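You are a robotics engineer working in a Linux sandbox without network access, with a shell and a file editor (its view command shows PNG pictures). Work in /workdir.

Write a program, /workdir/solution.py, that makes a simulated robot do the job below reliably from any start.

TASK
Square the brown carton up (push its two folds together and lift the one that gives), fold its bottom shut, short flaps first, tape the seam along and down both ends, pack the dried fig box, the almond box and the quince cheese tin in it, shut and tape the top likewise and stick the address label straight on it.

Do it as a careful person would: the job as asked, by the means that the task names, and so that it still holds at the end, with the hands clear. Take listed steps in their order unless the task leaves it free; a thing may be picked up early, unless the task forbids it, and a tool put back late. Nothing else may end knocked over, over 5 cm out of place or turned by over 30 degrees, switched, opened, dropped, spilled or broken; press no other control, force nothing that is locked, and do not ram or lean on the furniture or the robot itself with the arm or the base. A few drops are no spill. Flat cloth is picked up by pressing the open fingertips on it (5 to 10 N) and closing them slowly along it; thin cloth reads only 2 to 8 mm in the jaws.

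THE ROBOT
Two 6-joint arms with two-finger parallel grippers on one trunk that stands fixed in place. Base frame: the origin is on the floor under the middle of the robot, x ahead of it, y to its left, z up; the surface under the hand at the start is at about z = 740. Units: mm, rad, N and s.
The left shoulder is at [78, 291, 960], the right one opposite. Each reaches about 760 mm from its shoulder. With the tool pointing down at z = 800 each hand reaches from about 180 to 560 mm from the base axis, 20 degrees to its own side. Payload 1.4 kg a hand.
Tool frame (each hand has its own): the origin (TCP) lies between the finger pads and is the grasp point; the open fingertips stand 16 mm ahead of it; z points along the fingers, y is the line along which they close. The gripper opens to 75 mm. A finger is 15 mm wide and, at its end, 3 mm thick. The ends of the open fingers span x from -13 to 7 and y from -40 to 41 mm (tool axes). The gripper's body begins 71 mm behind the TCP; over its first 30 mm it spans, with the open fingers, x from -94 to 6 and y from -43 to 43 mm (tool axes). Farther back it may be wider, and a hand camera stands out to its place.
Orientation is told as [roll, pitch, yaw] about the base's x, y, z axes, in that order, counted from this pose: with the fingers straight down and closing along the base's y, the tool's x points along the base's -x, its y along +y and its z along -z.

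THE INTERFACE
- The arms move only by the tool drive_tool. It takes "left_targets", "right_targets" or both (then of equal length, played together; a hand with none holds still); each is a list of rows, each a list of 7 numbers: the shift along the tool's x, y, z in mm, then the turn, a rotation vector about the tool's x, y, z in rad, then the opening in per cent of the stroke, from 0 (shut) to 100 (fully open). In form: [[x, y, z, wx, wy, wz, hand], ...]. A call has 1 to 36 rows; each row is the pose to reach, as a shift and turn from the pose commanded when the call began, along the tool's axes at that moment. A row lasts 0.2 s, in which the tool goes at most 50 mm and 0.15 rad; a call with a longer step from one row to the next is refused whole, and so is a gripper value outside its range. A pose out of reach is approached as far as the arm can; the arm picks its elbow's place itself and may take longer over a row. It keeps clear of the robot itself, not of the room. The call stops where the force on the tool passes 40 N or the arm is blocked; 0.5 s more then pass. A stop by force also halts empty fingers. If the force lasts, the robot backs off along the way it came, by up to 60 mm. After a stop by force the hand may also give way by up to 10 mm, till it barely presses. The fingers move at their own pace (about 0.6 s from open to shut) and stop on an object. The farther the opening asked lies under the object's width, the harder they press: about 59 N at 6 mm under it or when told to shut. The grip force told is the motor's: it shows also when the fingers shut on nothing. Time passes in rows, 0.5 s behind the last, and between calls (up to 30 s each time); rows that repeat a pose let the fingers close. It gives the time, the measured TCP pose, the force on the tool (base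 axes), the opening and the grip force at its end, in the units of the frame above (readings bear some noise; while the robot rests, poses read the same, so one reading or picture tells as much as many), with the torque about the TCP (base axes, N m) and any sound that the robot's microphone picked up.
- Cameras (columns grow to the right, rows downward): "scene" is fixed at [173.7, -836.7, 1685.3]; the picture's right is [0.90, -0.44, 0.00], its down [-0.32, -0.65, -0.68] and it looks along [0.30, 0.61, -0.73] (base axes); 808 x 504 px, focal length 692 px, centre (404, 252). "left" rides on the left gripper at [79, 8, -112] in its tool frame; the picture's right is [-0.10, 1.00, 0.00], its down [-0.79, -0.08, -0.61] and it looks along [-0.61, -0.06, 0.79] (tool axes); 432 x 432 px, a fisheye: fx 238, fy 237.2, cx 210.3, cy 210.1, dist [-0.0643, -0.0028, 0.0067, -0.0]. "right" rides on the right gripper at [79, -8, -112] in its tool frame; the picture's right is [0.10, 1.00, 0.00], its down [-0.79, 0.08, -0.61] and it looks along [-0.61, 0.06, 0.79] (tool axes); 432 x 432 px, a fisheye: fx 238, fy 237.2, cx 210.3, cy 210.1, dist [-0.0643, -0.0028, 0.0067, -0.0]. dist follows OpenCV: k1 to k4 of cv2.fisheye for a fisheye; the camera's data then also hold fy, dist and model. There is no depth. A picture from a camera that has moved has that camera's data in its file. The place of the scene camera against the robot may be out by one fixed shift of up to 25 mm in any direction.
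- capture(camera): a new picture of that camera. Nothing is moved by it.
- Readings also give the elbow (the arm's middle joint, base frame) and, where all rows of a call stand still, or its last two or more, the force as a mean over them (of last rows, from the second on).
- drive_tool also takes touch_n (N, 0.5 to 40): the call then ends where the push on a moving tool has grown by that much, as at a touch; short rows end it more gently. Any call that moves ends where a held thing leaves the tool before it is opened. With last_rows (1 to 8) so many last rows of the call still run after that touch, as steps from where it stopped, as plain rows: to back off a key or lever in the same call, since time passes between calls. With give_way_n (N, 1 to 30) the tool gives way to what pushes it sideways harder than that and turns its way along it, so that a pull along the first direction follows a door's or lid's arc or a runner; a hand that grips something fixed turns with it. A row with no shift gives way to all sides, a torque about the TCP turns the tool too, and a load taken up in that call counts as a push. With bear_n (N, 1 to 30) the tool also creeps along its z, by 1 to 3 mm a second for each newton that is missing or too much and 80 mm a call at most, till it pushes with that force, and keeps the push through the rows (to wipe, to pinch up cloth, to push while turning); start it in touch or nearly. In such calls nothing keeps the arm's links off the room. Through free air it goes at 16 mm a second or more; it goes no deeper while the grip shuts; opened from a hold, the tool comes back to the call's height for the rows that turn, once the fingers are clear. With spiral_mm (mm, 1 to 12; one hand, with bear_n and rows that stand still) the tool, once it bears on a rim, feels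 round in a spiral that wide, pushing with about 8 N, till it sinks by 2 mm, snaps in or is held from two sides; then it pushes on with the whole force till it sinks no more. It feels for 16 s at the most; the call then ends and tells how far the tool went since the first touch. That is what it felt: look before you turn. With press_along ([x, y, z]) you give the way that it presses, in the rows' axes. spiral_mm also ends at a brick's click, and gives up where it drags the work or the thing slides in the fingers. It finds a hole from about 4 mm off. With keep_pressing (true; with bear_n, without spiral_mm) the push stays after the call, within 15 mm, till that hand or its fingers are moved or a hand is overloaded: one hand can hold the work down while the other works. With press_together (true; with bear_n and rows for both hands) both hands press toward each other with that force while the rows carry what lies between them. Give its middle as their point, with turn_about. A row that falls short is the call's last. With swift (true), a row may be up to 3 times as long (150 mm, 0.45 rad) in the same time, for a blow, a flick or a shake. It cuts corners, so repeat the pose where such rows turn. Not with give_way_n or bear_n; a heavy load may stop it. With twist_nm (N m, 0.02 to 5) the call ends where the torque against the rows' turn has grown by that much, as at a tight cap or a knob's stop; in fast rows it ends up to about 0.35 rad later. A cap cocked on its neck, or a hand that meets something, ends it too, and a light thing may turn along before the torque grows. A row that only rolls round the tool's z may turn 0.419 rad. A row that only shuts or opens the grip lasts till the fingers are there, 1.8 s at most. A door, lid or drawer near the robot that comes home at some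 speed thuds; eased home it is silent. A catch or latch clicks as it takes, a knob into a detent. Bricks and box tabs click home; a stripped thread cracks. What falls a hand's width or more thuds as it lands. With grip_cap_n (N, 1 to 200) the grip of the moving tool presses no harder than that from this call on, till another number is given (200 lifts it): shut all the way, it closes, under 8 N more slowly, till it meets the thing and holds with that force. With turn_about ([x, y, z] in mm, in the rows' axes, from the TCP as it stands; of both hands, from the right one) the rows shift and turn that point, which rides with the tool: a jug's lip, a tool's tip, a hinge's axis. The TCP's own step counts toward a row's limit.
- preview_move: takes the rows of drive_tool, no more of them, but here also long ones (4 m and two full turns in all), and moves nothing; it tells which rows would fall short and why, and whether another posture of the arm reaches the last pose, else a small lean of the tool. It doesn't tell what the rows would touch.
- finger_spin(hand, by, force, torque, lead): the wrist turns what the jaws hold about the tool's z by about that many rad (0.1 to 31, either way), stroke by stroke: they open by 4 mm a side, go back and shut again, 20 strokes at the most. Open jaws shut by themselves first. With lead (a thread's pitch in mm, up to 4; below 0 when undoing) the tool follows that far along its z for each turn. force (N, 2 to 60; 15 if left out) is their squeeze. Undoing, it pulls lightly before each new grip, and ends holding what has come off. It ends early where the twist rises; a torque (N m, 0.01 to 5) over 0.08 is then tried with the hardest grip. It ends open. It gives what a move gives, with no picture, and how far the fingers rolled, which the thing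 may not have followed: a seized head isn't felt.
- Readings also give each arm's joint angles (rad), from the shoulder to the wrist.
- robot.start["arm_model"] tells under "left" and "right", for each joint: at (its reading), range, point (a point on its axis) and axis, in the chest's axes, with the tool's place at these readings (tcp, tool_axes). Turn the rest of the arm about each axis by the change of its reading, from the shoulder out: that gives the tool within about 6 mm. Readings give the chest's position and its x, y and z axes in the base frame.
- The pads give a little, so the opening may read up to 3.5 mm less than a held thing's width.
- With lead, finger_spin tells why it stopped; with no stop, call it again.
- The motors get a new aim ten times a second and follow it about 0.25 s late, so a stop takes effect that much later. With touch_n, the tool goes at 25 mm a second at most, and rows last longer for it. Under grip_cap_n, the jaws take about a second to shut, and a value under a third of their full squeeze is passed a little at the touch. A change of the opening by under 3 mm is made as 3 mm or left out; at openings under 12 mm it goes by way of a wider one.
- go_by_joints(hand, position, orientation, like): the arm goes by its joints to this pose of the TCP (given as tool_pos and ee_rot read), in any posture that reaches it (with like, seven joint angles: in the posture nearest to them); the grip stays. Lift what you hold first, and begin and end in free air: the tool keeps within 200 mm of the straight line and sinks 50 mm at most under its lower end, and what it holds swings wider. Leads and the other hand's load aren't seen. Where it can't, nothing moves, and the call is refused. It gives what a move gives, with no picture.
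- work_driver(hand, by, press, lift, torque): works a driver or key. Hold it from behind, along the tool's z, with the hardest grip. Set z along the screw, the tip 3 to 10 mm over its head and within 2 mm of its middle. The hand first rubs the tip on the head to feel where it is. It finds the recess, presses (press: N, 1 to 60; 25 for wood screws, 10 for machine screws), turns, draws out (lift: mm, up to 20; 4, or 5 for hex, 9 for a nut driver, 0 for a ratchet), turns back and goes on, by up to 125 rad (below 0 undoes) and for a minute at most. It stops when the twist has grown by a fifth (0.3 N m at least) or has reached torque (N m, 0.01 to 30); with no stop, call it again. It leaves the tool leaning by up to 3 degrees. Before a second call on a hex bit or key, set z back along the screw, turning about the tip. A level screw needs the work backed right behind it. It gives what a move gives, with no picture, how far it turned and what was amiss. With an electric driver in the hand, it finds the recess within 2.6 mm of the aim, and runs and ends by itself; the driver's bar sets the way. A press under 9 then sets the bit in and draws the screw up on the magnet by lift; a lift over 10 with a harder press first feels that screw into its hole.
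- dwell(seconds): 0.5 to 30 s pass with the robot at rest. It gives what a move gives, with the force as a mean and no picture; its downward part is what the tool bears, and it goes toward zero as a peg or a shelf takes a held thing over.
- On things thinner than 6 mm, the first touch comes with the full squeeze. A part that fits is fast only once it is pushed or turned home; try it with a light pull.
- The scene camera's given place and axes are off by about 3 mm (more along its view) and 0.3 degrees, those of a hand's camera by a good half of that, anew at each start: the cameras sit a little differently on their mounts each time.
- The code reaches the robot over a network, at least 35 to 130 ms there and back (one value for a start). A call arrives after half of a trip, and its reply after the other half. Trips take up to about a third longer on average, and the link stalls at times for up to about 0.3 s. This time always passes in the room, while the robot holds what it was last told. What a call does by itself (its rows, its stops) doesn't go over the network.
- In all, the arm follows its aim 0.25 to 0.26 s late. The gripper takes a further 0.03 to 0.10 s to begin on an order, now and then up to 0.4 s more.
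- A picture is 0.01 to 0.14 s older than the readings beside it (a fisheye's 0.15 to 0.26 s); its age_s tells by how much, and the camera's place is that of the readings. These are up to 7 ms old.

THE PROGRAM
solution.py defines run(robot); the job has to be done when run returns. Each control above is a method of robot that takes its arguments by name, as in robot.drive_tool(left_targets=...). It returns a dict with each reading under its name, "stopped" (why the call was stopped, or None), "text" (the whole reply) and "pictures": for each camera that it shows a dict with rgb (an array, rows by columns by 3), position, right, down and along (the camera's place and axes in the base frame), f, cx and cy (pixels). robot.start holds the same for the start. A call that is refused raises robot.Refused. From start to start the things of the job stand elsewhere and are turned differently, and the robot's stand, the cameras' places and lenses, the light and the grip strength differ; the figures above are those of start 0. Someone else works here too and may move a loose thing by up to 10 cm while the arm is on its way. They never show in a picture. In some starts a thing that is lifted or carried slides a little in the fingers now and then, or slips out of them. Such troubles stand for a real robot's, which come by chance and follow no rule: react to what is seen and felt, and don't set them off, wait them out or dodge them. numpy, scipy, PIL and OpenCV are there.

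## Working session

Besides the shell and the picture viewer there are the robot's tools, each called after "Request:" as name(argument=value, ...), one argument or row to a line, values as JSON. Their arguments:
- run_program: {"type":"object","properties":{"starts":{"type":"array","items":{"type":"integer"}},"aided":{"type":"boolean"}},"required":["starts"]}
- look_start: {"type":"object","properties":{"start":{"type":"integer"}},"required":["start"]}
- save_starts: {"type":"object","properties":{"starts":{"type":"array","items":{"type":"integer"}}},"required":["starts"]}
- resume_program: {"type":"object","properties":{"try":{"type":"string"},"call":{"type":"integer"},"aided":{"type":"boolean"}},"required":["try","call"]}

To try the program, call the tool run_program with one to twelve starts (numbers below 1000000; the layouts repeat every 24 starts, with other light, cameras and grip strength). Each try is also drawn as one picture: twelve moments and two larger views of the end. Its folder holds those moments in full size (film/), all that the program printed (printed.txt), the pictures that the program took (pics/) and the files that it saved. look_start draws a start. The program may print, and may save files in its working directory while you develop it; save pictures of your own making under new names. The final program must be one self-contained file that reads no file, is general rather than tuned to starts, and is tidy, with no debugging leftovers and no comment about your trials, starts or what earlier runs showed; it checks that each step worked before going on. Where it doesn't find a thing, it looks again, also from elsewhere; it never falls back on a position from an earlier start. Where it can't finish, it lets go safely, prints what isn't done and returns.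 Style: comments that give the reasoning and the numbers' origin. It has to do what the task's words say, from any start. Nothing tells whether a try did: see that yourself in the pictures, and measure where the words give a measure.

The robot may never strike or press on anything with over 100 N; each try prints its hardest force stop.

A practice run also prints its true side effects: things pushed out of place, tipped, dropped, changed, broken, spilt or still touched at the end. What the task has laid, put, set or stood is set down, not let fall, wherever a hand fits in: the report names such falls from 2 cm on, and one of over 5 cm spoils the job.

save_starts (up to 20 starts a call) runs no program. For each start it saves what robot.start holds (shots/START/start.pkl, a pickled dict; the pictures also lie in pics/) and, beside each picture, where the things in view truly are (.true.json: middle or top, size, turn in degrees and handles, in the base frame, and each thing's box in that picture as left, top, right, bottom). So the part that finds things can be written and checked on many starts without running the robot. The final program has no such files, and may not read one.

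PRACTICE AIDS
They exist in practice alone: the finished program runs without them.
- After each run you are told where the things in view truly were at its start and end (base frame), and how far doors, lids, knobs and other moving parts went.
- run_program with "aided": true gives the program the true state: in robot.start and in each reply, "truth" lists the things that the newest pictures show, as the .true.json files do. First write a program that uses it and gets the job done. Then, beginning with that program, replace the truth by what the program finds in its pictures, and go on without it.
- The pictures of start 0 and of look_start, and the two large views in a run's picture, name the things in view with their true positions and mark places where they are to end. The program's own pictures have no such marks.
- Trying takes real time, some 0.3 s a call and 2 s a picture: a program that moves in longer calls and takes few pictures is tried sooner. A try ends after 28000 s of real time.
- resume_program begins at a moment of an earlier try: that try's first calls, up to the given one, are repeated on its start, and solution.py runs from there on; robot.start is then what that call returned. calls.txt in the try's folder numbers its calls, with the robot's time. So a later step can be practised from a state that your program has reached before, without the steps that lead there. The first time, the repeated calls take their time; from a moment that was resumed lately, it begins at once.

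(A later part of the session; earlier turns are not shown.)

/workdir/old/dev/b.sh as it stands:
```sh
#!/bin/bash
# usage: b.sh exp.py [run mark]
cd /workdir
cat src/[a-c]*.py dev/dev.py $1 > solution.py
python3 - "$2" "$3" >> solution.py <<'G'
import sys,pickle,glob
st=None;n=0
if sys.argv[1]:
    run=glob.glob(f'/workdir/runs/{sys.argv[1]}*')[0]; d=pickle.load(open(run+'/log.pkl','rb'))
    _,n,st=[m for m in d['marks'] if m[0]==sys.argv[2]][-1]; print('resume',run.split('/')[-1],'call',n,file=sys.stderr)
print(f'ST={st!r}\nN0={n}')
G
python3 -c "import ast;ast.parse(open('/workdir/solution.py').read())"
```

```bash
cd /workdir && cat src/j_turn.py src/k_pack.py dev/dev.py dev/y8.py dev/y5.py dev/B dev/L dev/env.py
```

```text
# ---------------------------------------------------------------- turning the carton over

def tumble(rig, spot, ahead, y, yaw, stop=None):
    """Tips the carton a quarter turn away from the robot, pinched between the fingertips on its short walls.

    spot is the pinched place, as (ahead, up) from the lower far edge. It lies on the line from that edge through the
    centre of gravity, so that the carton hangs by it with this edge down. The edge slides while the carton is raised
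    and lowered, and sticks while it goes over the top; the hands roll along with it.
    """
    c, force = rig.carton, 5.5
    forward = level(c.yaw)
    corners = np.vstack([box.corners() for box in c.boxes()])
    centre = c.p + forward * (((corners - c.p) @ forward).max() + spot[0])
    centre[2] = TABLE + spot[1]
    radius, first = norm(spot), np.arctan2(*spot)
    rise, fall = -10 * DEG, 26 * DEG

    def state(angle):
        """The middle between the fingertips and the carton's yaw when the spot has come round to this angle."""
        share = min((angle - first) / (rise - first), 1)
        swing = radius * (np.sin(np.clip(angle, rise, fall)) - np.sin(rise))
        p = centre + (vec(ahead, y, 0) - centre) * share + level(yaw) * swing
        return vec(p[0], p[1], TABLE + radius * np.cos(angle)), c.yaw + (yaw - c.yaw) * share

    def way(hand, how, angle, off=0.0, push=0.0, bear=0.0, place=None):
        lean, roll = how
        p, turn = place or state(angle)
        out = level(turn + np.pi / 2) * SIDE[hand]
        # The tips only grip on an upright face while the fingers point less than 17 degrees downward.
        R = axes(level(turn) * np.sin(lean) - out * np.cos(lean) - Z * 0.17, -Z) @ Rz(SIDE[hand] * (roll + first - angle))
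        return tip_at(p + out * (LONG / 2 + BOARD + 2 + off), R, TIP_END, 0, Z * bear - out * push)

    angles = np.linspace(first, first + SQUARE, 13)
    options = [(lean / 200 + abs(roll - 45) / 400, (lean * DEG, roll * DEG))
               for lean, roll in product(range(0, 46, 5), range(0, 91, 15))]
    how = {}
    for hand in HANDS:
        rig.arm[hand].spot = TIP_END
        plan = lambda o: ([way(hand, o, a, 0, force) for a in angles[::2]] + [way(hand, o, a, 30) for a in angles[::12]])
        share, (how[hand],) = rig.choose(hand, options, plan, list(rig.things.values()), 0, room=15, other=False)
        print('tumble', hand, round(share, 2), np.round(vec(*how[hand]) / DEG))
    both = lambda angles, *a, **k: {h: [way(h, how[h], angle, *a, **k) for angle in angles] for h in HANDS}
    for hand in HANDS:
        rig.travel(hand, way(hand, how[hand], first, 30))
        rig.settle(hand)
    rig.go(**both([first], 8), speed=10)
    rig.go(**both([first], -2), speed=3)
    rig.go(**both([first], -3, force), hold=1)
    for part, bear in ((angles[1:4], 1.0), (angles[4:7], 0.3), (angles[7:10], 0.0), (angles[10:], 0.5)):
        rig.go(**both(part, -3, force, bear), speed=9, turn=0.07, hold=1)
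        show(rig, 'left', 'tumble'); show(rig, 'right'); peek(rig, 'scene', f'{(part[-1] - first) / DEG:.0f}')
    p, _ = state(angles[-1])
    if stop is not None:
        p = vec(*stop, p[2])
    rig.go(**both(angles[-1:], -3, force, place=(p - 3 * Z, yaw)), speed=10, hold=1)
    rig.go(**both(angles[-1:], 0, place=(p, yaw)))
    rig.go(**both(angles[-1:], 30, place=(p, yaw)), speed=8)
    turn = Rz(yaw) @ Ry(SQUARE) @ Rz(-c.yaw)
    rig.carton = c.but(p=p + turn @ (c.p - centre), R=turn @ c.R)


def turn_over(rig):
    tumble(rig, vec(-118, 165), 400, -20, 0)
    look(rig, 'scene', 'lying'); keep(rig, 'lying')
    tumble(rig, vec(-98, 113), 400, -10, 0)
    rig.carton = standing(rig.carton.p[:2], rig.carton.yaw, True)
    look(rig, 'scene', 'over')


# ---------------------------------------------------------------- the goods

GOODS = {'fig': vec(100, 52, 36), 'almond': vec(85, 50, 34), 'tin': vec(52, 52, 44)}
# Where each is set down: across and along the carton, and the hand's tilt, which keeps it off the far wall. The tin
# stays 50 mm from the end, under the short flap's sweep. The near ones cannot be tilted, for the wrist's motor.
PLACES = {'fig': (32, -18, 18 * DEG), 'almond': (-17, -46, 0), 'tin': (-17, 29, 0)}
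# Hand and camera are 203 mm long and only fit in, with 9 mm to spare, when leaning and this far off the middle.
PITCH, OFF_MIDDLE = 18 * DEG, 31


def grip_on(size, pitch, off, depth=18):
    """The hand's pose in the frame of a box or tin: across its width, the tips `depth` below its top."""
    R = axes(vec(np.sin(pitch), 0, -np.cos(pitch)), X)
    return vec(off, 0, size[2] / 2 - depth) - R @ TIP, R


def carry(rig, hand, size, grip):
    arm, r = rig.arm[hand], size[2] / 2
    inside = [vec(x, y, 0) for x in np.linspace(r - size[0] / 2, size[0] / 2 - r, 4) for y in (r - size[1] / 2, size[1] / 2 - r)]
    arm.held = np.c_[(np.array(inside) - grip[0]) @ grip[1], np.full(8, r + 2)]
    arm.load, arm.width = (1.5, -grip[0] @ grip[1]), size[1]


def pick(rig, hand, name, grip):
    """Lifts one of the goods; the camera may point to either of its ends."""
    box, size = rig.things[name], GOODS[name]

    def way(turn, height=0.0, gap=None):
        R = box.R @ Rz(turn)
        return to(box.centre + R @ grip[0] + height * Z, R @ grip[1], gap)

    turns = np.arange(0, 360, 15 if name == 'tin' else 180) * DEG
    share, (turn,) = rig.choose(hand, [(0, t) for t in turns], lambda t: [way(t, 65), way(t)], rig.room([name]), OPEN)
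    print('pick', name, round(share, 2), round(turn / DEG))
    rig.travel(hand, way(turn, 65, OPEN))
    rig.settle(hand)
    peek(rig, hand, 'over ' + name, True)
    rig.move(hand, way(turn), speed=12, hold=1)
    rig.grip(hand, 0, 30)
    del rig.things[name]
    carry(rig, hand, size, grip)
    rig.move(hand, way(turn, 65), speed=12, hold=1)
    show(rig, hand, 'lifted'); peek(rig, hand, 'held ' + name, True)


def pack(rig, hand, name):
    """Sets one of the goods on the carton's floor."""
    size, (across, along, tilt) = GOODS[name], PLACES[name]
    grip = grip_on(size, PITCH, OFF_MIDDLE + along * SIDE[hand] if name != 'tin' else 0, 15)

    def way(height, gap=None):
        c = rig.carton
        # Above the rim, where the arm is at its longest, the hand leans toward the robot.
        R = c.R @ Ry(-np.interp(height, [45, 130], [tilt, 8 * DEG])) @ Rz(-SIDE[hand] * SQUARE)
        low = size[1] / 2 * np.sin(tilt) + size[2] / 2 * np.cos(tilt)
        p = c.place(np.interp(height, [45, 130], [across, 5]), along, 2 * BOARD - LID + low + height)
        return to(p + R @ grip[0], R @ grip[1], gap)

    pick(rig, hand, name, grip)
    rig.travel(hand, way(200))
    rig.settle(hand)
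    look(rig, hand, 'over carton')
    rig.move(hand, way(130), way(85), speed=12, hold=1)
    show(rig, hand, 'half'); peek(rig, hand, 'half')
    rig.move(hand, way(45), way(3), speed=8, hold=1)
    show(rig, hand, 'down'); peek(rig, hand, 'down'); peek(rig, 'scene', 'down', True)
    rig.arm[hand].empty()
    rig.move(hand, to(gap=size[1] + 7), hold=3)
    rig.move(hand, way(45), way(130), way(175), speed=12)
    T = peek(rig, hand, 'packed')
    for k, t in T.items():
        if name in k: print('   in carton', np.round((vec(*t['centre']) - rig.carton.p) @ rig.carton.R), t['yaw'] - rig.carton.yaw / DEG, t.get('tilt'))
    look(rig, 'scene', 'packed')


# ================= dev only
import pickle, contextlib, time as _time
CAL6={'left': {'off': [0.003, 0.01336, -0.00106, 0.05125, 0.0129, -0.01617], 'base': [13.87, 1.57, 0.2], 'eye': [-0.78425, 0.1867, -1.87198, -0.00441, -0.00619, 0.00025]}, 'right': {'off': [0.01306, 0.00241, -0.00057, -0.0752, 0.02708, 0.02859], 'base': [-16.36, -1.68, 5.19], 'eye': [-0.72112, 0.49226, 0.93442, -0.00329, -0.0062, 0.00042]}}
KNOWN={'arm_model','stopped','text','time','chest position','chest axes','pictures','truth','taken','stops so far'}
LOG=dict(log=[],pics=[],marks=[])
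def things(t):
    if isinstance(t,dict): t=t.get('things',t)
    return {x['name']:x for x in t or []}
OCREASE={'front':55.5,'back':55.5,'left':52.,'right':52.}; OWALLS=('front','left','back','right'); END={'bottom':-1,'top':1}
class OldCarton:
    """Frame: x from the bottom to the top, y along the front wall toward the left wall, z from front to back.

    The origin is where the middle will be once it is square, fixed to the front wall.
    """

    def __init__(self, p, R, skew=np.pi / 2, flaps=None):
        self.p, self.R, self.skew = p, R, skew
        self.flaps = dict(flaps or {(e, w): 0.0 for e in END for w in OWALLS})

    def copy(self, **change):
        twin = OldCarton(self.p, self.R, self.skew, self.flaps)
        twin.__dict__.update(change)
        return twin

    def place(self, x, y, z):
        return self.p + self.R @ vec(x, y, z)

    def wall(self, name):
        """Middle, direction along it, outward normal and length of a wall, in the base frame."""
        rise = vec(0, -np.cos(self.skew), np.sin(self.skew))
        a, b = vec(0, LONG / 2, -SHORT / 2), vec(0, -LONG / 2, -SHORT / 2)
        start, end = {'front': (b, a), 'left': (a, a + rise * SHORT), 'back': (a + rise * SHORT, b + rise * SHORT),
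                      'right': (b + rise * SHORT, b)}[name]
        along = unit(end - start)
        out = np.cross(along, X)
        return self.p + self.R @ ((start + end + out * BOARD) / 2), self.R @ along, self.R @ out, norm(end - start)

    def hinge(self, end, name):
        """Middle of a flap's crease, the flap's direction when open, and the wall's outward normal."""
        middle, _, out, _ = self.wall(name)
        up = self.R[:, 0] * END[end]
        return middle + up * OCREASE[name], up, out

    def on_flap(self, end, name, angle, radius, lift=0.0):
        """A point at this radius from the crease, `lift` off the flap's outer face, with the flap at this angle."""
        crease, up, out = self.hinge(end, name)
        c, s = np.cos(angle), np.sin(angle)
        return crease + (up * c - out * s) * radius + (out * c + up * s) * (lift + BOARD / 2)

    def panels(self):
        """The twelve boards as boxes: first axis away from the carton's middle, second along the wall."""
        boxes = {}
        for name in OWALLS:
            middle, along, out, length = self.wall(name)
            boxes[name] = Box(middle, np.column_stack([self.R[:, 0], along, out]), (2 * OCREASE[name], length, BOARD))
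            for end in END:
                crease, up, _ = self.hinge(end, name)
                c, s = np.cos(self.flaps[end, name]), np.sin(self.flaps[end, name])
                R = np.column_stack([up * c - out * s, along, out * c + up * s])
                boxes[end, name] = Box(crease + R[:, 0] * FLAP / 2, R, (FLAP, length - 6, BOARD))
        return boxes

    def boxes(self):
        return list(self.panels().values())

def old_carton(T):
    c=OldCarton(np.zeros(3),np.eye(3)); c.known=set()
    for w in ('right','left','back'):
        t=T.get(f'brown carton {w} wall')
        if t: c.skew=(180-t['now'] if w=='back' else t['now'])*DEG
    A=[];B=[]
    for e in END:
        for w in OWALLS:
            t=T.get(f'brown carton {w} {e} flap')
            if t:
                c.known.add((e,w)); c.flaps[e,w]=t['now']*DEG; A+=[c.hinge(e,w)[0],c.panels()[e,w].centre]; B+=[t['pivot'],t['centre']]
    for w in OWALLS[1:]:
        t=T.get(f'brown carton {w} wall')
        if t: A.append(c.wall(w)[0]); B.append(t['centre'])
    if len(A)<4: return None
    A=np.array(A);B=np.array(B,float); r,_=Rotation.align_vectors(B-B.mean(0),A-A.mean(0)); c.R=r.as_matrix(); c.p=B.mean(0)-c.R@A.mean(0)
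    return c
def true_carton(T,like=None):
    "new-frame carton; labelled as near to `like` as can be"
    o=old_carton(T or {})
    if o is None: return None
    L=like.R if like else (np.eye(3) if abs(o.R[2,0])>.7 else Ry(-np.pi/2))
    Rs=[np.column_stack([np.cross(o.R[:,1]*sy,o.R[:,0]*sz),o.R[:,1]*sy,o.R[:,0]*sz]) for sy in(1,-1) for sz in(1,-1)]
    R=max(Rs,key=lambda R:np.trace(L.T@R)); f,b=o.wall('front')[0],o.wall('back')[0]; d=R.T@(b-f); d*=np.sign(d[0])
    c=Carton((f+b)/2,R,np.arctan2(d[0]-BOARD,-d[1]),like.flaps if like else None); c.known=set()
    for w in WALLS:
        ow=min(OWALLS,key=lambda k:norm(o.wall(k)[0]-c.wall(w)[0]))
        for e in (UP,LOW):
            oe='top' if (o.R[:,0]@R[:,2])*e>0 else 'bottom'
            if (oe,ow) in o.known: c.flaps[e,w]=o.flaps[oe,ow]; c.known.add((e,w))
    known=c.known; del c.known; true_carton.known=known
    return c
def tell(c,known=None):
    if c is None: return '-'
    f=lambda e:' '.join(f"{w[0]}{c.flaps[e,w]/DEG:.0f}" if known is None or (e,w) in known else w[0]+'?' for w in WALLS)
    tilt=np.arccos(np.clip(c.R[2,2],-1,1))/DEG
    return f"c={np.round(c.p).astype(int)} yaw {c.yaw/DEG:.1f} skew {c.skew/DEG:.0f}"+(f" tilt {tilt:.0f} z{np.round(c.R[:,2],2)}" if tilt>1.5 else '')+f" UP {f(UP)} LOW {f(LOW)}"
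def brief(t,like=None):
    c=true_carton(things(t),like); return tell(c,true_carton.known if c else None)
class Spy:
    """wraps the robot: logs every call"""
    def __init__(s,robot): s.robot=robot; s.start=robot.start; s.Refused=robot.Refused; s.n=0; s.truth=robot.start.get('truth')
    def __getattr__(s,name):
        def call(**kw):
            r=getattr(s.robot,name)(**kw); s.n+=1
            LOG['log'].append(dict(name=name,n=s.n,r={k:v for k,v in r.items() if k not in('pictures','truth')},kw={k:v for k,v in kw.items() if 'targets' not in k}))
            for k in r:
                if (k not in KNOWN and not k.startswith(('left','right','stopped'))) or 'short' in k or 'out of reach' in k: print(f'   >> #{s.n} t={r.get("time",0):.0f}',k,':',str(r[k])[:200])
            if r.get('stopped'): print(f'   STOP #{s.n}',r['stopped'][:70 if 'as was asked' in r['stopped'] else 260])
            if name=='capture': s.truth=r.get('truth')
            return r
        return call
def show(g,h,tag=''):
    p,R=g.at(h); a=g.arm[h]; c,Q=a.aim; s=a.spot
    print(f"{tag:8s} t={g.reply['time']:.0f} {h[0]} spot {np.round(p+R@s)} err {np.round(p+R@s-c-Q@s,1)} {np.round(rotvec(R@Q.T)/DEG,1)} F {np.round(g.reply.get(h+'_mean force',g.reply[h+'_wrist_force']),1)} w {g.opening(h)}")
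def peek(g,cam,tag='',quiet=False):
    r=g.robot.capture(camera=cam); p=dict(r['pictures'][cam],cam=cam,tag=tag,truth=r.get('truth'),at={h:g.at(h) for h in HANDS},q={h:g.posture(h) for h in HANDS},n=g.robot.n,prior=g.carton and dict(g.carton.__dict__),gap={h:g.opening(h) for h in HANDS})
    if cam!='scene':
        p0,Q0=g.read(cam); q,R=g.at(cam); e=g.arm[cam].eye; q=q+R@e[:3]; Q=R@rot(e[3:])@Q0.T
        p.update(position=Q@(p['position']-p0)+q,right=Q@p['right'],down=Q@p['down'],along=Q@p['along'])
    LOG['pics'].append(p)
    if not quiet: print(f"   [{len(LOG['pics'])-1} {tag}]",brief(p['truth'],g.carton))
    return things(p['truth'])
def mark(g,name,extra=None):
    st=pickle.dumps(dict(arm={h:g.arm[h].__dict__ for h in HANDS},extra=extra)); LOG['marks'].append((name,g.robot.n,st)); print(f'== mark {name} call {g.robot.n} t={g.reply["time"]:.0f}')
def run(robot):
    np.set_printoptions(suppress=True,precision=2,linewidth=200)
    spy=Spy(robot); spy.n=N0
    with open('log.txt','w') as f, contextlib.redirect_stdout(f):
        try: exp(spy,pickle.loads(ST) if ST else None)
        except Exception:
            import traceback; traceback.print_exc(file=f)
        finally: pickle.dump(LOG,open('log.pkl','wb'))
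def keep(g,name,more=None): mark(g,name,dict(c=g.carton.__dict__,things={k:b.__dict__ for k,b in g.things.items()},more=more))
def restore(robot,st):
    g=Rig(robot); g.things={'fig':Box((418,396,758),Rz(10*DEG),(100,52,36)),'almond':Box((417,288,757),Rz(-80*DEG),(85,50,34)),'tin':Box((385,-385,762),np.eye(3),(52,52,44)),'feeder':Box((610,200,779),np.eye(3),(145,120,78)),'gun':Box((514,-466,769),Rz(10*DEG),(310,130,58)),'leaflet':Box((950,-50,870),np.eye(3),(260,440,265))}
    if st:
        for h in HANDS: g.arm[h].__dict__.update(st['arm'][h])
        e=st['extra']; g.more=e.get('more')
        if 'things' in e:
            g.carton=Carton(**e['c'])
            for k,v in e['things'].items(): g.things[k]=Box(v['centre'],v['R'],v['half']*2)
            for k in set(g.things)-set(e['things']): del g.things[k]
    else:
        for h in HANDS:
            a=g.arm[h]; a.offset,a.shift,a.eye=(np.array(CAL6[h][k]) for k in('off','base','eye')); a.aim=g.at(h)
    return g
DRY=False
def look(g,cam='scene',tag=''):
    T=peek(g,cam,tag); c=true_carton(T,g.carton) if T else None
    g.carton=c or g.carton; return g.carton
HOME={'left':to(vec(300,300,985),DOWN),'right':to(vec(320,-330,985),DOWN)}
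def exp(robot,st):
    g=restore(robot,st); g.travel('right',HOME['right']); g.travel('left',HOME['left'])
    view(g,'left',vec(545,200,815),vec(-1,0,.15),170); peek(g,'left','label low',True)
    view(g,'left',vec(570,200,815),vec(-.3,1,.4),190); peek(g,'left','label side',True)
    shift_open(g,vec(425,20),-15*DEG); g.travel('right',HOME['right'])
    pack(g,'left','fig'); keep(g,'fig'); pack(g,'left','almond'); keep(g,'almond')
    shift_open(g,vec(450,-110),7*DEG); g.travel('left',HOME['left'])
    pack(g,'right','tin'); keep(g,'packed'); g.travel('right',HOME['right'])
    for h,w in (('right','right'),('left','left')):
        crease(g,h,w,90*DEG); overbend(g,h,w,22,20); g.travel(h,HOME[h])
    keep(g,'shorts')
    fold_long(g,'far'); g.travel('left',HOME['left'])
    crease(g,'right','near',90*DEG); g.travel('right',HOME['right']); keep(g,'longs')
    hold_shut(g); keep(g,'shut')
    pose2=(vec(467,-431,769)+Rz(61*DEG)@vec(36.5,8,0),Rz(61*DEG)); take_gun(g,pose2,WORK); keep(g,'gun')
    lay_tape(g); put_gun(g,pose2,WORK); keep(g,'taped',pose2)
def gun_truth(T):
    t=T['red tape gun']; R=Rz(t['yaw']*DEG); return vec(*t['centre'])+R@vec(36.5,8,0),R
def inhand(g,grip):
    T=peek(g,'right','held',True); t=T.get('red tape gun')
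    if not t: return 0
    P,R=g.at('right'); c=(vec(*t['centre'])-P)@R-(vec(-36.5,-8,0)-grip[0])@grip[1]; h=(vec(*t['handles'][0])-P)@R-(vec(-130,-25,0)-grip[0])@grip[1]
    print('in hand: centre',np.round(c),'handle',np.round(h),t.get('tilt')); return abs(c[2])
def exp(robot,st):
    g=restore(robot,st)
    g.travel('left',HOME['left']); g.travel('right',HOME['right'])
    shift_open(g,vec(442,-88),8*DEG); g.travel('right',HOME['right'])
    fold_long(g,'far'); g.travel('left',HOME['left'])
    crease(g,'right','near',90*DEG); g.travel('right',HOME['right']); keep(g,'longs')
    hold_shut(g); keep(g,'shut')
    pose=(vec(514,-466,769)+Rz(10*DEG)@vec(36.5,8,0),Rz(10*DEG)); take_gun(g,pose,CARRY); inhand(g,CARRY)
    R=Rz(62*DEG); pose2=(vec(450,-510,769)-R@vec(-105,-25,0),R); put_gun(g,pose2,CARRY)
    for k in range(3):
        T=peek(g,'right','put',True)
        if 'red tape gun' in T: print(pose2[0]); pose2=gun_truth(T); print(pose2[0],heading(pose2[1][:,0])/DEG)
        take_gun(g,pose2,WORK)
        if inhand(g,WORK)<10: break
        put_gun(g,pose2,WORK)
    keep(g,'gun',pose2)
    lay_tape(g); inhand(g,WORK); put_gun(g,pose2,WORK); keep(g,'taped',pose2)
    mid,S=seam(g.carton)
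    view(g,'left',mid+S[0]*108-Z*20,S[0]+.6*Z,250); look(g,'left','left end')
    view(g,'left',mid,S[1]*.5+Z,280); look(g,'left','top')
    g.travel('left',HOME['left'])
    view(g,'right',mid-S[0]*108-Z*20,-S[0]+.6*Z,250); peek(g,'right','right end')
#!/bin/bash
cd /workdir; dev/b.sh $1 $2 $3 && python3 dev/fake.py 2>&1 | cut -c1-200 | tail -${4:-40}
#!/bin/bash
cat $(ls -d /workdir/runs/* | tail -1)/log.txt | cut -c1-${1:-220}
import glob
for f in sorted(glob.glob('/workdir/src/[a-w]*.py'))+['/workdir/dev/dev.py']: exec(open(f).read())
np.set_printoptions(suppress=True,precision=2,linewidth=200)
```

```bash
cd /workdir && cat dev/x0.py dev/b.sh dev/fake.py dev/sheet.py
```

```text
DRY=False
FIXED=[Box((353,113,758),Rz(-84*DEG),(100,52,36)),Box((417,288,757),Rz(-80*DEG),(85,50,34)),Box((385,-385,762),np.eye(3),(52,52,44)),Box((621,200,777),np.eye(3),(120,120,76)),Box((514,-466,769),Rz(10*DEG),(310,130,58)),Box((950,-50,870),np.eye(3),(260,440,265))]
class W: c=None; fixed=FIXED
def room(): return W.fixed+(W.c.boxes() if W.c else [])
def see(g,cam,tag,expect=None):
    T=peek(g,cam,tag); c=true_carton(T,W.c) if T else None
    W.c=c or expect or W.c; return W.c
def square(g):
    c=W.c; A=c.R
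    RL=A@axes(vec(np.sin(40*DEG),0,-np.cos(40*DEG)),Y); pin=vec(-3,2.5*np.sign((A.T@RL)[0,1]),16)
    lip=lambda x,z: c.place(-RIM+x,-15,-75+z)
    low=vec(-3,-14.5,16); g.arm['left'].spot=pin; g.arm['right'].spot=low
    def fold(t,r=141,x=-110,out=3.5):
        f=np.clip((t/DEG-60)/60,0,1); R=A@Rz(20*DEG*f)@Rx(35*DEG)@Rz(-25*DEG*f)@DOWN
        return tip_at(c.place(x,-105-r*np.cos(t),-75-out+r*np.sin(t)),R,low)
    g.travel('left',tip_at(lip(0,45),RL,pin,gap=0)); w=fold(0,160); g.travel('right',to(w[0]+70*Z,w[1],25))
    g.go(left=[tip_at(lip(2,8),RL,pin)],right=[to(w[0]+5*Z)],speed=9)
    g.move('left',tip_at(lip(3.5,-.5),RL,pin),speed=2,hold=2); g.move('left',to(push=A@vec(2,0,-14)),hold=1); show(g,'left','pin')
    g.move('right',fold(0,158,out=5.5),fold(0,141,out=5.5),speed=3,hold=1)
    g.move('right',*[fold(t*DEG) for t in range(5,40,5)],speed=4); see(g,'right','35')
    g.move('right',*[fold(t*DEG,141 if t<100 else 136) for t in range(40,138,5)],speed=8,hold=2); show(g,'right'); see(g,'right','145')
    g.move('right',*[fold(t*DEG,136) for t in range(130,80,-5)],speed=10)
    g.shift('right',A@vec(0,-15,50),speed=12); see(g,'right','free',c.copy(skew=np.pi/2))
    g.move('left',to(push=np.zeros(3)),to(g.arm['left'].aim[0]+A@vec(-40,0,50)),speed=12)
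    for h in HANDS: g.arm[h].spot=TIP
EDGE=vec(6,0,15)
def pinch_way(h,mid,axis,half,alpha,gamma=65*DEG,gap=None,force=None):
    out=axis*SIDE[h]; fwd=np.cross(axis,Z); d=fwd*np.sin(alpha)-Z*np.cos(alpha)
    R=axes(d*np.cos(gamma)-out*np.sin(gamma),-out)
    return tip_at(mid+out*half,R,EDGE,gap,None if force is None else -out*force)
def tumble(g,c,off,xy,yaw1=0,a0=56*DEG,turn=np.pi/2,F=11,gap=50,gamma=65*DEG):
    mid=(c.wall('front')[0]+c.wall('back')[0])/2+off; axis=c.R[:,2]*np.sign(c.R[1,2]); half=SHORT/2+BOARD
    both=lambda *a,**k:{h:[pinch_way(h,*a,gamma=gamma,**k)] for h in HANDS}
    for h in HANDS:
        g.arm[h].spot=EDGE; g.travel(h,pinch_way(h,mid+Z*15,axis,half+30,a0,gamma,gap=gap))
    g.go(**both(mid,axis,half+12,a0),speed=12); g.go(**both(mid,axis,half,a0),speed=3); g.go(**both(mid,axis,half,a0,force=F),hold=1)
    show(g,'left','pinch'); show(g,'right')
    ways={h:[] for h in HANDS}; pts=np.vstack([b.corners() for b in c.boxes()])-mid; yaw=heading(axis)-np.pi/2
    Q=lambda t:Rz(yaw1*np.clip(2.5*t-1.5,0,1))@Ry(np.clip(t,0,1)*turn)@Rz(-yaw*min(1,5*t)); low=lambda t:-(pts@Q(t).T)[:,2].min()
    for t in np.linspace(0,1,13):
        m=mid+(vec(*xy,0)-mid)*min(1,2.5*t); m[2]=TABLE+max(low(t),low(t+.04))+18
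        for h in HANDS: ways[h].append(pinch_way(h,m,Q(t)@axis,half,a0-t*turn,gamma,force=F))
    g.go(**{h:w[:7] for h,w in ways.items()},speed=10,turn=.07,hold=1); show(g,'left','up'); show(g,'right'); peek(g,'scene','half')
    g.go(**{h:w[7:] for h,w in ways.items()},speed=10,turn=.07,hold=1); show(g,'left','up'); show(g,'right'); peek(g,'scene','turned')
    m[2]=TABLE+low(1); a=a0-turn; ax=Q(1)@axis
    g.go(**both(m-2*Z,ax,half,a,force=F),speed=4,hold=1); show(g,'left','down'); show(g,'right'); peek(g,'scene','down')
    g.go(**both(m,ax,half,a,force=0)); g.go(**both(m,ax,half+25,a),speed=6)
    for h in HANDS: g.arm[h].spot=TIP
    W.c=c.copy(p=m+Q(1)@(c.p-mid),R=Q(1)@c.R); return see(g,'scene','lying')
def stand_pose(xy,psi,end='bottom'):
    "that end up, left wall toward heading psi"
    x=Z*END[end]; y=level(psi); return Carton(vec(*xy,TABLE+(RIM if end=='bottom' else LID)),np.column_stack([x,y,np.cross(x,y)]))
def flap_grip(c,end,w,ang,r=55,beta=0,cam=-1,along=0,gap=None):
    crease,up,out=c.hinge(end,w); d=up*np.cos(ang)-out*np.sin(ang); y=c.wall(w)[1]
    if w in('front','back'): y=c.R[:,1]
    return to(crease+d*r+y*along,axes(-d*np.cos(beta)+y*np.sin(beta),y*cam),gap)
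def lowest(c): return min(b.corners()[:,2].min() for b in c.boxes())
def stand_up(g,c,end,goal,h='right',b=52*DEG,sag=-3*DEG,peeks=True,tilt=25*DEG,along=0):
    g.arm[h].spot=np.zeros(3)
    w=flap_grip(c,end,'back',-tilt,along=along,beta=b,gap=50); w0=flap_grip(c,end,'back',-3*DEG,along=along,beta=b); w[0]=w0[0]+8*Z
    g.travel(h,to(w0[0]-c.R[:,0]*48*-END[end],w[1],50)); g.move(h,to(w0[0]),speed=10); g.move(h,to(w[0],gap=0),hold=4); show(g,h,'grip')
    e=flap_grip(goal,end,'back',sag,along=along,beta=b); spin=rotvec(w[1].T@e[1]); ways=[to(w[0]+Z*50)]
    pts=(np.vstack([x.corners() for x in c.boxes()])-w0[0])@w0[1]
    for t in np.linspace(0,1,9)[1:]:
        R=w[1]@rot(spin*t); p=w[0]+(e[0]-w[0])*t; p[2]=TABLE+28-(pts@R[2]).min(); ways.append(to(p,R))
    for k in range(0,9,3):
        g.move(h,*ways[k:k+3],speed=12,turn=.08,hold=2)
        if peeks: show(g,h,'way'); peek(g,'left' if k<6 else 'right','way')
    g.move(h,to(e[0]),speed=5,hold=1); show(g,h,'down')
    g.move(h,flap_grip(goal,end,'back',0,along=along,beta=b),speed=5,turn=.06,hold=1); show(g,h,'down'); see(g,'right','upright',goal)
ROLLER=vec(107,-61,0)
GUN_BALLS=np.array([(r*np.cos(a),r*np.sin(a),0,30) for r,n in((28,7),) for a in np.arange(n)*2*np.pi/n]+[(u,-25,0,17) for u in(-70,-100,-125,-150,-175)]+[(u,-50,w,15) for u in(55,80,105) for w in(-14,14)])
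def gun_truth(T):
    t=T['red tape gun']; R=Rz(t['yaw']*DEG); return vec(*t['centre'])+R@vec(36.5,8,0),R
def gun_grip(lam,cam,u,w=-6): return vec(u,-25,w),axes(vec(np.sin(lam),0,-np.cos(lam)),cam*vec(-np.cos(lam),0,-np.sin(lam)))
def gun_way(pose,grip,up=0,gap=None): return to(pose[0]+pose[1]@grip[0]+Z*up,pose[1]@grip[1],gap)
def gun_hold(g,grip):
    a=g.arm['right']; f=lambda p:(p-grip[0])@grip[1]
    a.held=np.c_[f(GUN_BALLS[:,:3]),GUN_BALLS[:,3]]; a.load=(5,f(vec(0,-15,0))); a.spot=f(ROLLER); a.width=22
def drop(g,h):
    a=g.arm[h]; a.held=a.load=a.width=None; a.spot=TIP
def gun_box(pose): return Box(pose[0]+pose[1]@vec(-36.5,-8,0),pose[1],(310,130,58))
def gun_take(g,pose,grip):
    h='right'; g.travel(h,gun_way(pose,grip,70,50)); g.move(h,gun_way(pose,grip),speed=12,hold=1); show(g,h,'at gun'); g.move(h,to(gap=0),hold=4); gun_hold(g,grip); W.fixed[4]=Box((0,0,0),np.eye(3),(1,1,1))
    g.move(h,gun_way(pose,grip,45),speed=10,hold=1); show(g,h,'lifted')
def gun_put(g,pose,grip):
    h='right'; g.travel(h,gun_way(pose,grip,45)); g.move(h,gun_way(pose,grip,2),speed=7); drop(g,h); g.move(h,to(),hold=1); g.move(h,to(gap=50),hold=2); W.fixed[4]=gun_box(pose); g.move(h,gun_way(pose,grip,70),speed=20)
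def gunR(T,th):
    u=-np.cos(th)*Z+np.sin(th)*T; v=-np.sin(th)*Z-np.cos(th)*T; return np.column_stack([u,v,np.cross(u,v)])
def roller_at(point,T,th,grip,push=None):
    G=gunR(T,th); return to(point+G@(grip[0]-ROLLER),G@grip[1],None,push)
def move_box(g,i,xy,yaw,h='left'):
    b=W.fixed[i]; a=heading(b.R[:,0]); sw=heading(b.centre-mount(h)); a=sw+wrap(a-sw,np.pi); R=Rz(a)@DOWN; p=vec(*b.centre[:2],762)
    g.travel(h,to(p+Z*70,R,75)); g.move(h,to(p),speed=15,hold=1); g.grip(h,0,25); g.arm[h].width=52; show(g,h,'box'); g.move(h,to(p+Z*70))
    q=vec(*xy,762); g.move(h,to(q+Z*70,Rz(yaw)@DOWN),to(q+Z*15)); g.move(h,to(q),speed=5,hold=1); g.grip(h,75); g.arm[h].width=None; g.move(h,to(q+Z*70))
    W.fixed[i]=Box(vec(*xy,b.centre[2]),Rz(yaw),b.half*2)
def keep(g,name): mark(g,name,dict(c=W.c.__dict__,fixed=[b.__dict__ for b in W.fixed],more=getattr(W,'more',None)))
def restore(robot,st):
    g=dev_rig(robot,st,room); e=st['extra']; W.c=Carton(0,0); W.c.__dict__.update(e['c']); W.more=e['more']
    for b,d in zip(W.fixed,e['fixed']): b.__dict__.update(d)
    return g
ENDS=np.array([(6,0,16),(-10,0,16)])
def press_way(c,end,w,a,lean,cam,r=58,lift=0,gap=None,side=0,yaw=0):
    "fingertips on the flap's outer face; tool leans outward; cam=+1 camera outward"
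    crease,up,out=c.hinge(end,w); R=Rz(yaw)@axes(-up*np.cos(lean)-out*np.sin(lean),cam*(out*np.cos(lean)-up*np.sin(lean)))
    n=out*np.cos(a)+up*np.sin(a); P=c.on_flap(end,w,a,r,lift)+c.wall(w)[1]*side
    p=P-R@TIP; return to(p-n*((p+ENDS@R.T-P)@n).min(),R,gap)
def lean_for(a,cam): return np.interp(a/DEG,[0,90,135],[55,35,35] if cam>0 else [50,15,-2])*DEG
def held_pose(g,h,end,b=52*DEG,along=-40):
    "the square carton that hangs on the hand, stood on the table"
    p,R=g.at(h); y=unit(vec(-R[1,1],R[0,1],0)); y=y*np.sign(y@R[:,2]); c=stand_pose((0,0),heading(y),end)
    c.p[:2]+=(p-flap_grip(c,end,'back',0,along=along,beta=b)[0])[:2]; return c
def bend(g,c,end,jobs,angles,look='left',gain=.9,top=14):
    "jobs: hand -> (wall, way(a)); force feedback"
    F={h:0*Z for h in jobs}; a0=angles[0]
    for a in angles[1:]:
        ways={}
        for h,(w,way) in jobs.items():
            ways[h]=[]
            for t in (.5,1):
                x=way(a0+(a-a0)*t); x[3]=rot(np.cross(c.hinge(end,w)[2],c.hinge(end,w)[1])*(a-a0)*t*DEG*(h==next(iter(jobs))))@F[h]; ways[h].append(x)
        g.go(**ways,speed=7); a0=a; s=f'{a:4.0f}'
        for h,(w,way) in jobs.items():
            f=g.feel(h); F[h]=g.arm[h].push+gain*(f-g.arm[h].push); F[h]*=min(1,top/max(norm(F[h]),1e-6))
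            _,up,out=c.hinge(end,w); n=out*np.cos(a*DEG)+up*np.sin(a*DEG)
            s+=f"  {h[0]} Fn {-f@n:.1f} F {np.round(f,1)} err {np.round(g.point(h)-g.arm[h].aim[0]-g.arm[h].aim[1]@TIP)}"
        print(s)
        if look and (a in(30,35,60,90) or a==angles[-1]): peek(g,look,f'{a}')

def hold_way(c,end,w,s,ang=0,b=52*DEG,off=40,r=55,gap=None):
    "s=+-1: the hand leans toward s*(carton y) (long flaps)"
    crease,up,out=c.hinge(end,w); d=up*np.cos(ang)-out*np.sin(ang); y=c.R[:,1 if w in('front','back') else 2]*s
    return to(crease+d*r+y*off,axes(-d*np.cos(b)-y*np.sin(b),y),gap)
def hung(g,h,c,end,w,s,off=40):
    p,R=g.at(h); y=unit(vec(-R[1,1],R[0,1],0)); y=y*np.sign(y@c.R[:,1]); n=stand_pose((0,0),heading(y),end)
    n.p[:2]+=(p-hold_way(n,end,w,s,off=off)[0])[:2]; n.flaps=dict(c.flaps); return n
def take_flap(g,h,c,end,w,s,off=40):
    x=hold_way(c,end,w,s,off=off); g.arm[h].spot=0*Z; g.travel(h,to(x[0]+45*Z,x[1],45)); g.move(h,to(x[0]),speed=10); g.move(h,to(gap=0),hold=4); show(g,h,'flap')
def leave_flap(g,h):
    g.move(h,to(gap=40),hold=2); g.shift(h,40*Z-20*g.arm[h].aim[1][:,2],speed=14); g.arm[h].spot=TIP
def fold_short(g,h,c,end,w,near,yaw,top=150,dwell=0,again=0,d=70,first=0):
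    def way(a,**k):
        x=press_way(c,end,w,a*DEG,np.interp(a,[0,90,150],[60,30,20])*DEG,1,yaw=yaw,**k); x[0]=x[0]+c.hinge(end,near)[2]*(75-d); return x
    g.travel(h,way(first,lift=25,gap=0)); g.move(h,way(first,lift=2),speed=6)
    bend(g,c,end,{h:(w,way)},[a for a in (0,10,20,35,50,70,90,110,130) if first<=a<top]+[top,top],h,top=9)
    if dwell: g.wait(dwell); peek(g,h,'dwelt')
    for _ in range(again):
        P=g.arm[h].push; x=[way(a,lift=3) for a in (130,110,90,70)]; x[0][3]=0*Z; g.move(h,*x,speed=12); peek(g,h,'up'); x=[way(a) for a in (90,110,130,top)]; x[-1][3]=P; g.move(h,*x,speed=10,hold=2); peek(g,h,'again')
    back=[way(a,lift=3) for a in np.linspace(top,top*.4,5)[1:]]+[way(top*.3,lift=20)]
    back[0][3]=0*Z; g.move(h,*back,speed=12); c.flaps[end,w]=.6*(top-10)*DEG; W.c=c; see(g,h,'free')
def swing(g,h,c,end,w,s,goal,lift=6):
    a=heading(c.R[:,1]); turn=wrap(heading(goal.R[:,1])-a); ways=[]
    for t in np.linspace(0,1,9):
        x=hold_way(stand_pose((c.p+(goal.p-c.p)*t)[:2],a+turn*t,end),end,w,s); ways.append(to(x[0]+lift*Z,x[1]))
    g.move(h,*ways,x,speed=12,turn=.09,hold=1); W.c=goal.copy(flaps=dict(c.flaps)); return hung(g,h,W.c,end,w,s)
HOME={'left':to(vec(330,260,1000),DOWN),'right':to(vec(330,-260,1000),DOWN)}
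def seam_frame(c,end):
    "middle of the lid, direction toward the far end, direction to the left; which long wall is on the left"
    mid=(c.wall('front')[0]+c.wall('back')[0])/2+Z*LID; far=c.R[:,1]*np.sign(c.R[0,1]); left=np.cross(Z,far)
    wl='front' if c.hinge(end,'front')[2]@left>0 else 'back'
    return mid,far,left,{'left':wl,'right':'back' if wl=='front' else 'front'}




def edge_way(c,end,w,a,lean,along=0,lift=0,V=0,H=0,gap=None,pitch=0,cam=1):
    "fingertip end on the flap's outer top corner"
    crease,up,out=c.hinge(end,w); y=c.wall(w)[1]; far=y*np.sign(y[0])
    R=rot(np.cross(far,Z)*pitch)@axes(-up*np.cos(lean)-out*np.sin(lean),cam*(out*np.cos(lean)-up*np.sin(lean)))
    return tip_at(c.on_flap(end,w,a*DEG,FLAP)+far*along+Z*lift-R@vec(-1,0,0)*0,R,vec(-2,0,16),gap,-Z*V-out*H)
def crease_long(g,h,c,end,w,lean=18*DEG,along=-10,pitch=0,look=True):
    a0=c.flaps[end,w]/DEG; way=lambda a,**k:edge_way(c,end,w,a,lean,along,pitch=pitch,**k)
    g.travel(h,way(a0,lift=18,gap=0)); g.move(h,way(a0,lift=1),speed=5,hold=1); show(g,h,'edge'); g.move(h,way(a0,V=8),hold=1); show(g,h,'edge')
    V=lambda a:np.interp(a,[0,35,60,90],[9,9,7.5,4.5]); H=lambda a:np.interp(a,[0,15,60,90],[0,1.2,.5,0])
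    for A in ([8,15,22],[30,38,45],[53,60,68],[75,82,88,91]):
        g.move(h,*[way(a,V=V(a),H=H(a)) for a in A],speed=6,hold=1); show(g,h,f'{A[-1]}'); print('    feel',g.feel(h))
        if look: peek(g,h,f'{A[-1]}')
    g.move(h,way(80,V=2),way(65,lift=3),way(50,lift=8),way(45,lift=25),speed=10); c.flaps[end,w]=50*DEG; W.c=c; return see(g,h,'free')
def straddle(g,c,end,at=-35,pitch=33*DEG,F=14,wide=60,gap=40,h='left'):
    mid,far,left,ws=seam_frame(c,end); R=axes(-Z*np.cos(pitch)+far*np.sin(pitch),-far); spot=vec(6,0,16); g.arm[h].spot=spot
    way=lambda z,gap=None,F=0:tip_at(mid+far*at+Z*z,R,spot,gap,-Z*F)
    g.travel(h,way(68,wide)); g.move(h,way(40),speed=8); g.move(h,way(28,F=6),way(18,F=11),speed=4,hold=1); show(g,h,'straddle'); peek(g,'right','half')
    g.move(h,way(8,gap,F=13),way(0,F=F),speed=4,hold=2); show(g,h,'straddle'); print(g.feel(h))
    for w in ws.values(): c.flaps[end,w]=90*DEG
    W.c=c; return see(g,'right','shut')

def get_gun(g):
    h='right'; pose=(vec(514,-466,769)+Rz(10*DEG)@vec(36.5,8,0),Rz(10*DEG)); g1=gun_grip(10*DEG,1,-105)
    gun_take(g,pose,g1)
    R=Rz(62*DEG); pose2=(vec(450,-510,769)-R@vec(-105,-25,0),R); gun_put(g,pose2,g1)
    T=peek(g,h,'put',True)
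    if 'red tape gun' in T: pose2=gun_truth(T)
    g2=gun_grip(8*DEG,-1,-80); gun_take(g,pose2,g2); return g2
def tape_way(c,end,s,th,grip,F=0,off=0):
    "roller s mm along the wrap from the far edge's start (negative: down the far wall); each corner counts 20 mm"
    mid,far,left,ws=seam_frame(c,end); T=-far; a=LONG/2+BOARD; r=12.5+off
    if s<0: P,n=mid-T*a+Z*s,-T
    elif s<20: t=s/20*np.pi/2; P,n=mid-T*a,-T*np.cos(t)+Z*np.sin(t)
    elif s<20+2*a: P,n=mid+T*(s-20-a),Z
    elif s<40+2*a: t=(s-20-2*a)/20*np.pi/2; P,n=mid+T*a,Z*np.cos(t)+T*np.sin(t)
    else: P,n=mid+T*a-Z*(s-40-2*a),T
    return roller_at(P+n*r,T,th*DEG,grip,-n*F)
def tapeinfo(T):
    for k,v in T.items():
        if 'tape' in k: print('     ',{a:b for a,b in v.items() if a not in('box','size','name')},k)

def tape(g,c,end,g2,down=50):
    h='right'; mid,far,left,ws=seam_frame(c,end); T=-far; a=LONG/2+BOARD; S=np.array([T,left,Z]); r=12.5
    fix=np.zeros(3)
    def at(): return S@(g.point(h,g.arm[h].spot)-mid)
    def go(*pts,free=(1,1,1),tag='',speed=5):
        "pts: (t,z,th,Ft,Fz); feedback on the free axes"
        nonlocal fix
        ok=g.move(h,*[roller_at(mid+S.T@(vec(t,0,z)+fix),T,th*DEG,g2,T*Ft+Z*Fz) for t,z,th,Ft,Fz in pts],speed=speed,turn=.06,hold=1)
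        t,z=pts[-1][:2]; e=at()-vec(t,0,z); R=g.at(h)[1]@g.arm[h].aim[1].T
        print(f'{tag:6s} t={g.reply["time"]:.0f} at {np.round(at(),1)} err {np.round(e,1)} rot {np.round(S@rotvec(R)/DEG,1)} feel {np.round(S@g.feel(h),1)} fix {np.round(fix)}')
        fix=fix-.8*e*free; return ok
    go((-a-r,-down,0,0,0),free=(0,1,1),tag='touch',speed=4); go((-a-r,-down,0,4,0),free=(0,1,1),tag='press')
    go((-a-r,-down/2,0,4,.7),free=(0,1,1),tag='up'); go((-a-r,-4,0,4,.7),free=(0,1,1),tag='up')
    for k in range(8):
        go((-a-r+3*k,2+3*k,0,4,.7),free=(0,1,0),tag='edge')
        if at()[0]>-a-2 or (DRY and k==2): break
    peek(g,'scene','edge',True); t=at()[0]; fix[2]=0; fix[0]=0
    go((t+5,r,0,1,-6),free=(1,1,0),tag='top')
    go((-a+40,r,0,1,-7),free=(1,1,0),tag='top'); go((-a+75,r,-5,1,-7),free=(1,1,0),tag='top'); peek(g,'scene','top')
    g.move('left',to(push=0*Z),to(g.arm['left'].aim[0]+35*Z),speed=10); peek(g,'left','let go'); g.move('left',to(g.arm['left'].aim[0]+150*left+40*Z),speed=25)
    for t,th in ((0,-15),(35,-28),(70,-42),(a-14,-52)): go((t,r,th,1,-7),free=(1,1,0),tag='top')
    peek(g,'scene','top'); W.fix=fix; return go,at
def rehold(g,c,end,at=35,F=12):
    mid,far,left,ws=seam_frame(c,end); d=unit(left-.3*far); R=axes(-Z*np.cos(25*DEG)-d*np.sin(25*DEG),d); spot=vec(6,0,16); h='left'; g.arm[h].spot=spot
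    P=mid+far*at+left*10; g.travel(h,tip_at(P+Z*25,R,spot,40)); g.move(h,tip_at(P,R,spot),speed=6); g.move(h,to(push=-F*Z),hold=1); show(g,h,'rehold'); peek(g,h,'rehold')
def taper(g,c,end,g2,fix):
    h='right'; mid,far,left,ws=seam_frame(c,end); T=-far; S=np.array([T,left,Z]); fix=np.array(fix,float)
    def at(): return S@(g.point(h,g.arm[h].spot)-mid)
    def go(*pts,free=(1,1,1),tag='',speed=5):
        ok=g.move(h,*[roller_at(mid+S.T@(vec(t,0,z)+fix),T,th*DEG,g2,T*Ft+Z*Fz) for t,z,th,Ft,Fz in pts],speed=speed,turn=.06,hold=1)
        t,z=pts[-1][:2]; e=at()-vec(t,0,z); R=g.at(h)[1]@g.arm[h].aim[1].T
        print(f'{tag:6s} t={g.reply["time"]:.0f} at {np.round(at(),1)} err {np.round(e,1)} rot {np.round(S@rotvec(R)/DEG,1)} feel {np.round(S@g.feel(h),1)} fix {np.round(fix)}')
        fix[:]=np.clip(fix-.8*e*free,-12,12); return ok
    return go,at,fix
#!/bin/bash
# usage: b.sh exp.py [run mark]
cd /workdir
cat src/[a-cf-w]*.py dev/dev.py $1 > solution.py
python3 - "$2" "$3" >> solution.py <<'G'
import sys,pickle,glob
st=None;n=0
if sys.argv[1]:
    run=glob.glob(f'/workdir/runs/{sys.argv[1]}*')[0]; d=pickle.load(open(run+'/log.pkl','rb'))
    _,n,st=[m for m in d['marks'] if m[0]==sys.argv[2]][-1]; print('resume',run.split('/')[-1],'call',n,file=sys.stderr)
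print(f'ST={st!r}\nN0={n}')
G
python3 -c "import ast;ast.parse(open('/workdir/solution.py').read())"
# offline stand-in for the robot: follows commands exactly; reports arm-arm and reach problems
import sys,pickle,numpy as np
src=open('/workdir/solution.py').read(); ns={}; exec(src,ns); globals().update(ns)
class Fake:
    Refused=RuntimeError
    def __init__(s):
        s.start=pickle.load(open('/workdir/shots/6/start.pkl','rb')); s.r={k:v for k,v in s.start.items()}
        if ns['ST']:
            st=pickle.loads(ns['ST'])
            for h in HANDS: s.put(h,*st['arm'][h]['sent'])
            s.start=dict(s.r)
    def put(s,h,p,R): s.r[h+'_tool_pos']=list(p); s.r[h+'_ee_rot']=list(Rotation.from_matrix(R@DOWN).as_euler('xyz'))
    def drive_tool(s,**kw):
        for h in HANDS:
            t=kw.get(h+'_targets')
            if t is None: continue
            t=np.array(t); d=np.diff(np.vstack([np.zeros(7),t]),axis=0)
            if np.linalg.norm(d[:,:3],axis=1).max()>50 or np.linalg.norm(d[:,3:6],axis=1).max()>.15: print('TOO LONG ROW',h,np.linalg.norm(d[:,:3],axis=1).max(),np.linalg.norm(d[:,3:6],axis=1).max())
            e=s.r[h+'_ee_rot']; R=Rz(e[2])@Ry(e[1])@Rx(e[0])@DOWN; s.put(h,s.r[h+'_tool_pos']+R@t[-1,:3],R@rot(t[-1,3:6])); n=len(t); s.r[h+'_grip_width']=t[-1,6]*.75
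        s.r['time']+=n*.2+.6; s.r['stopped']=None; return dict(s.r)
    def go_by_joints(s,**k): return dict(s.r)
    def dwell(s,seconds): s.r['time']+=seconds; return dict(s.r)
    def capture(s,camera): return dict(s.r,truth=None)
play=ns['Rig'].play
def checked(g,rows,**kw):
    q={h:g.arm[h].joints(np.array([r[0] for r in rows[h]]),np.array([r[1] for r in rows[h]])) if h in rows else g.arm[h].joints(*g.arm[h].aim) for h in HANDS}
    b={h:g.arm[h].balls(q[h],rows[h][-1][2] if h in rows else None) for h in HANDS}; ap=apart(b['left'],b['right'])
    m={h[0]:round(g.arm[h].reach(np.array([r[0] for r in rows[h]]),np.array([r[1] for r in rows[h]])),2) for h in rows}
    ob={h[0]:round(clear_of(b[h],list(g.things.values()))) for h in rows}
    if ap<30 or min(m.values())<.12 or min(ob.values())<10: print(f'   !! t={g.reply["time"]:.0f} apart {ap:.0f} reach {m} obst {ob}',file=sys.stdout)
    return play(g,rows,**kw)
ns['Rig'].play=checked; ns['DRY']=True
np.set_printoptions(suppress=True,precision=2,linewidth=200)
ns['peek']=lambda *a,**k:{}; ns['show']=lambda *a,**k:None
spy=ns['Spy'](Fake()); ns['exp'](spy,pickle.loads(ns['ST']) if ns['ST'] else None)
import sys,pickle,glob,numpy as np,cv2
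from PIL import Image
# usage: sheet.py [run|last] cols scale idx[:x0,y0,x1,y1]...
run=sys.argv[1]
run=sorted(glob.glob('/workdir/runs/*'))[-1] if run=='last' else glob.glob(f'/workdir/runs/{run}*')[0]
d=pickle.load(open(run+'/log.pkl','rb')); cols=int(sys.argv[2]); H=int(sys.argv[3])
sel=sys.argv[4:] or [str(i) for i in range(len(d['pics']))]
ims=[]
for a in sel:
    i,*c=a.split(':'); p=d['pics'][int(i)]; im=p['rgb']
    if c: x0,y0,x1,y1=map(int,c[0].split(',')); im=im[y0:y1,x0:x1]
    im=cv2.resize(im,(int(im.shape[1]*H/im.shape[0]),H),interpolation=cv2.INTER_CUBIC if H>im.shape[0] else cv2.INTER_AREA)
    cv2.putText(im,f"{i} {p['tag']}",(4,16),0,.55,(255,255,0),2); ims.append(im)
rows=[np.hstack(ims[i:i+cols]) for i in range(0,len(ims),cols)]
W=max(r.shape[1] for r in rows)
Image.fromarray(np.vstack([np.pad(r,((0,0),(0,W-r.shape[1]),(0,0))) for r in rows])).save('/workdir/v/s.png')
print(run,len(d['pics']),W,H*len(rows))
```

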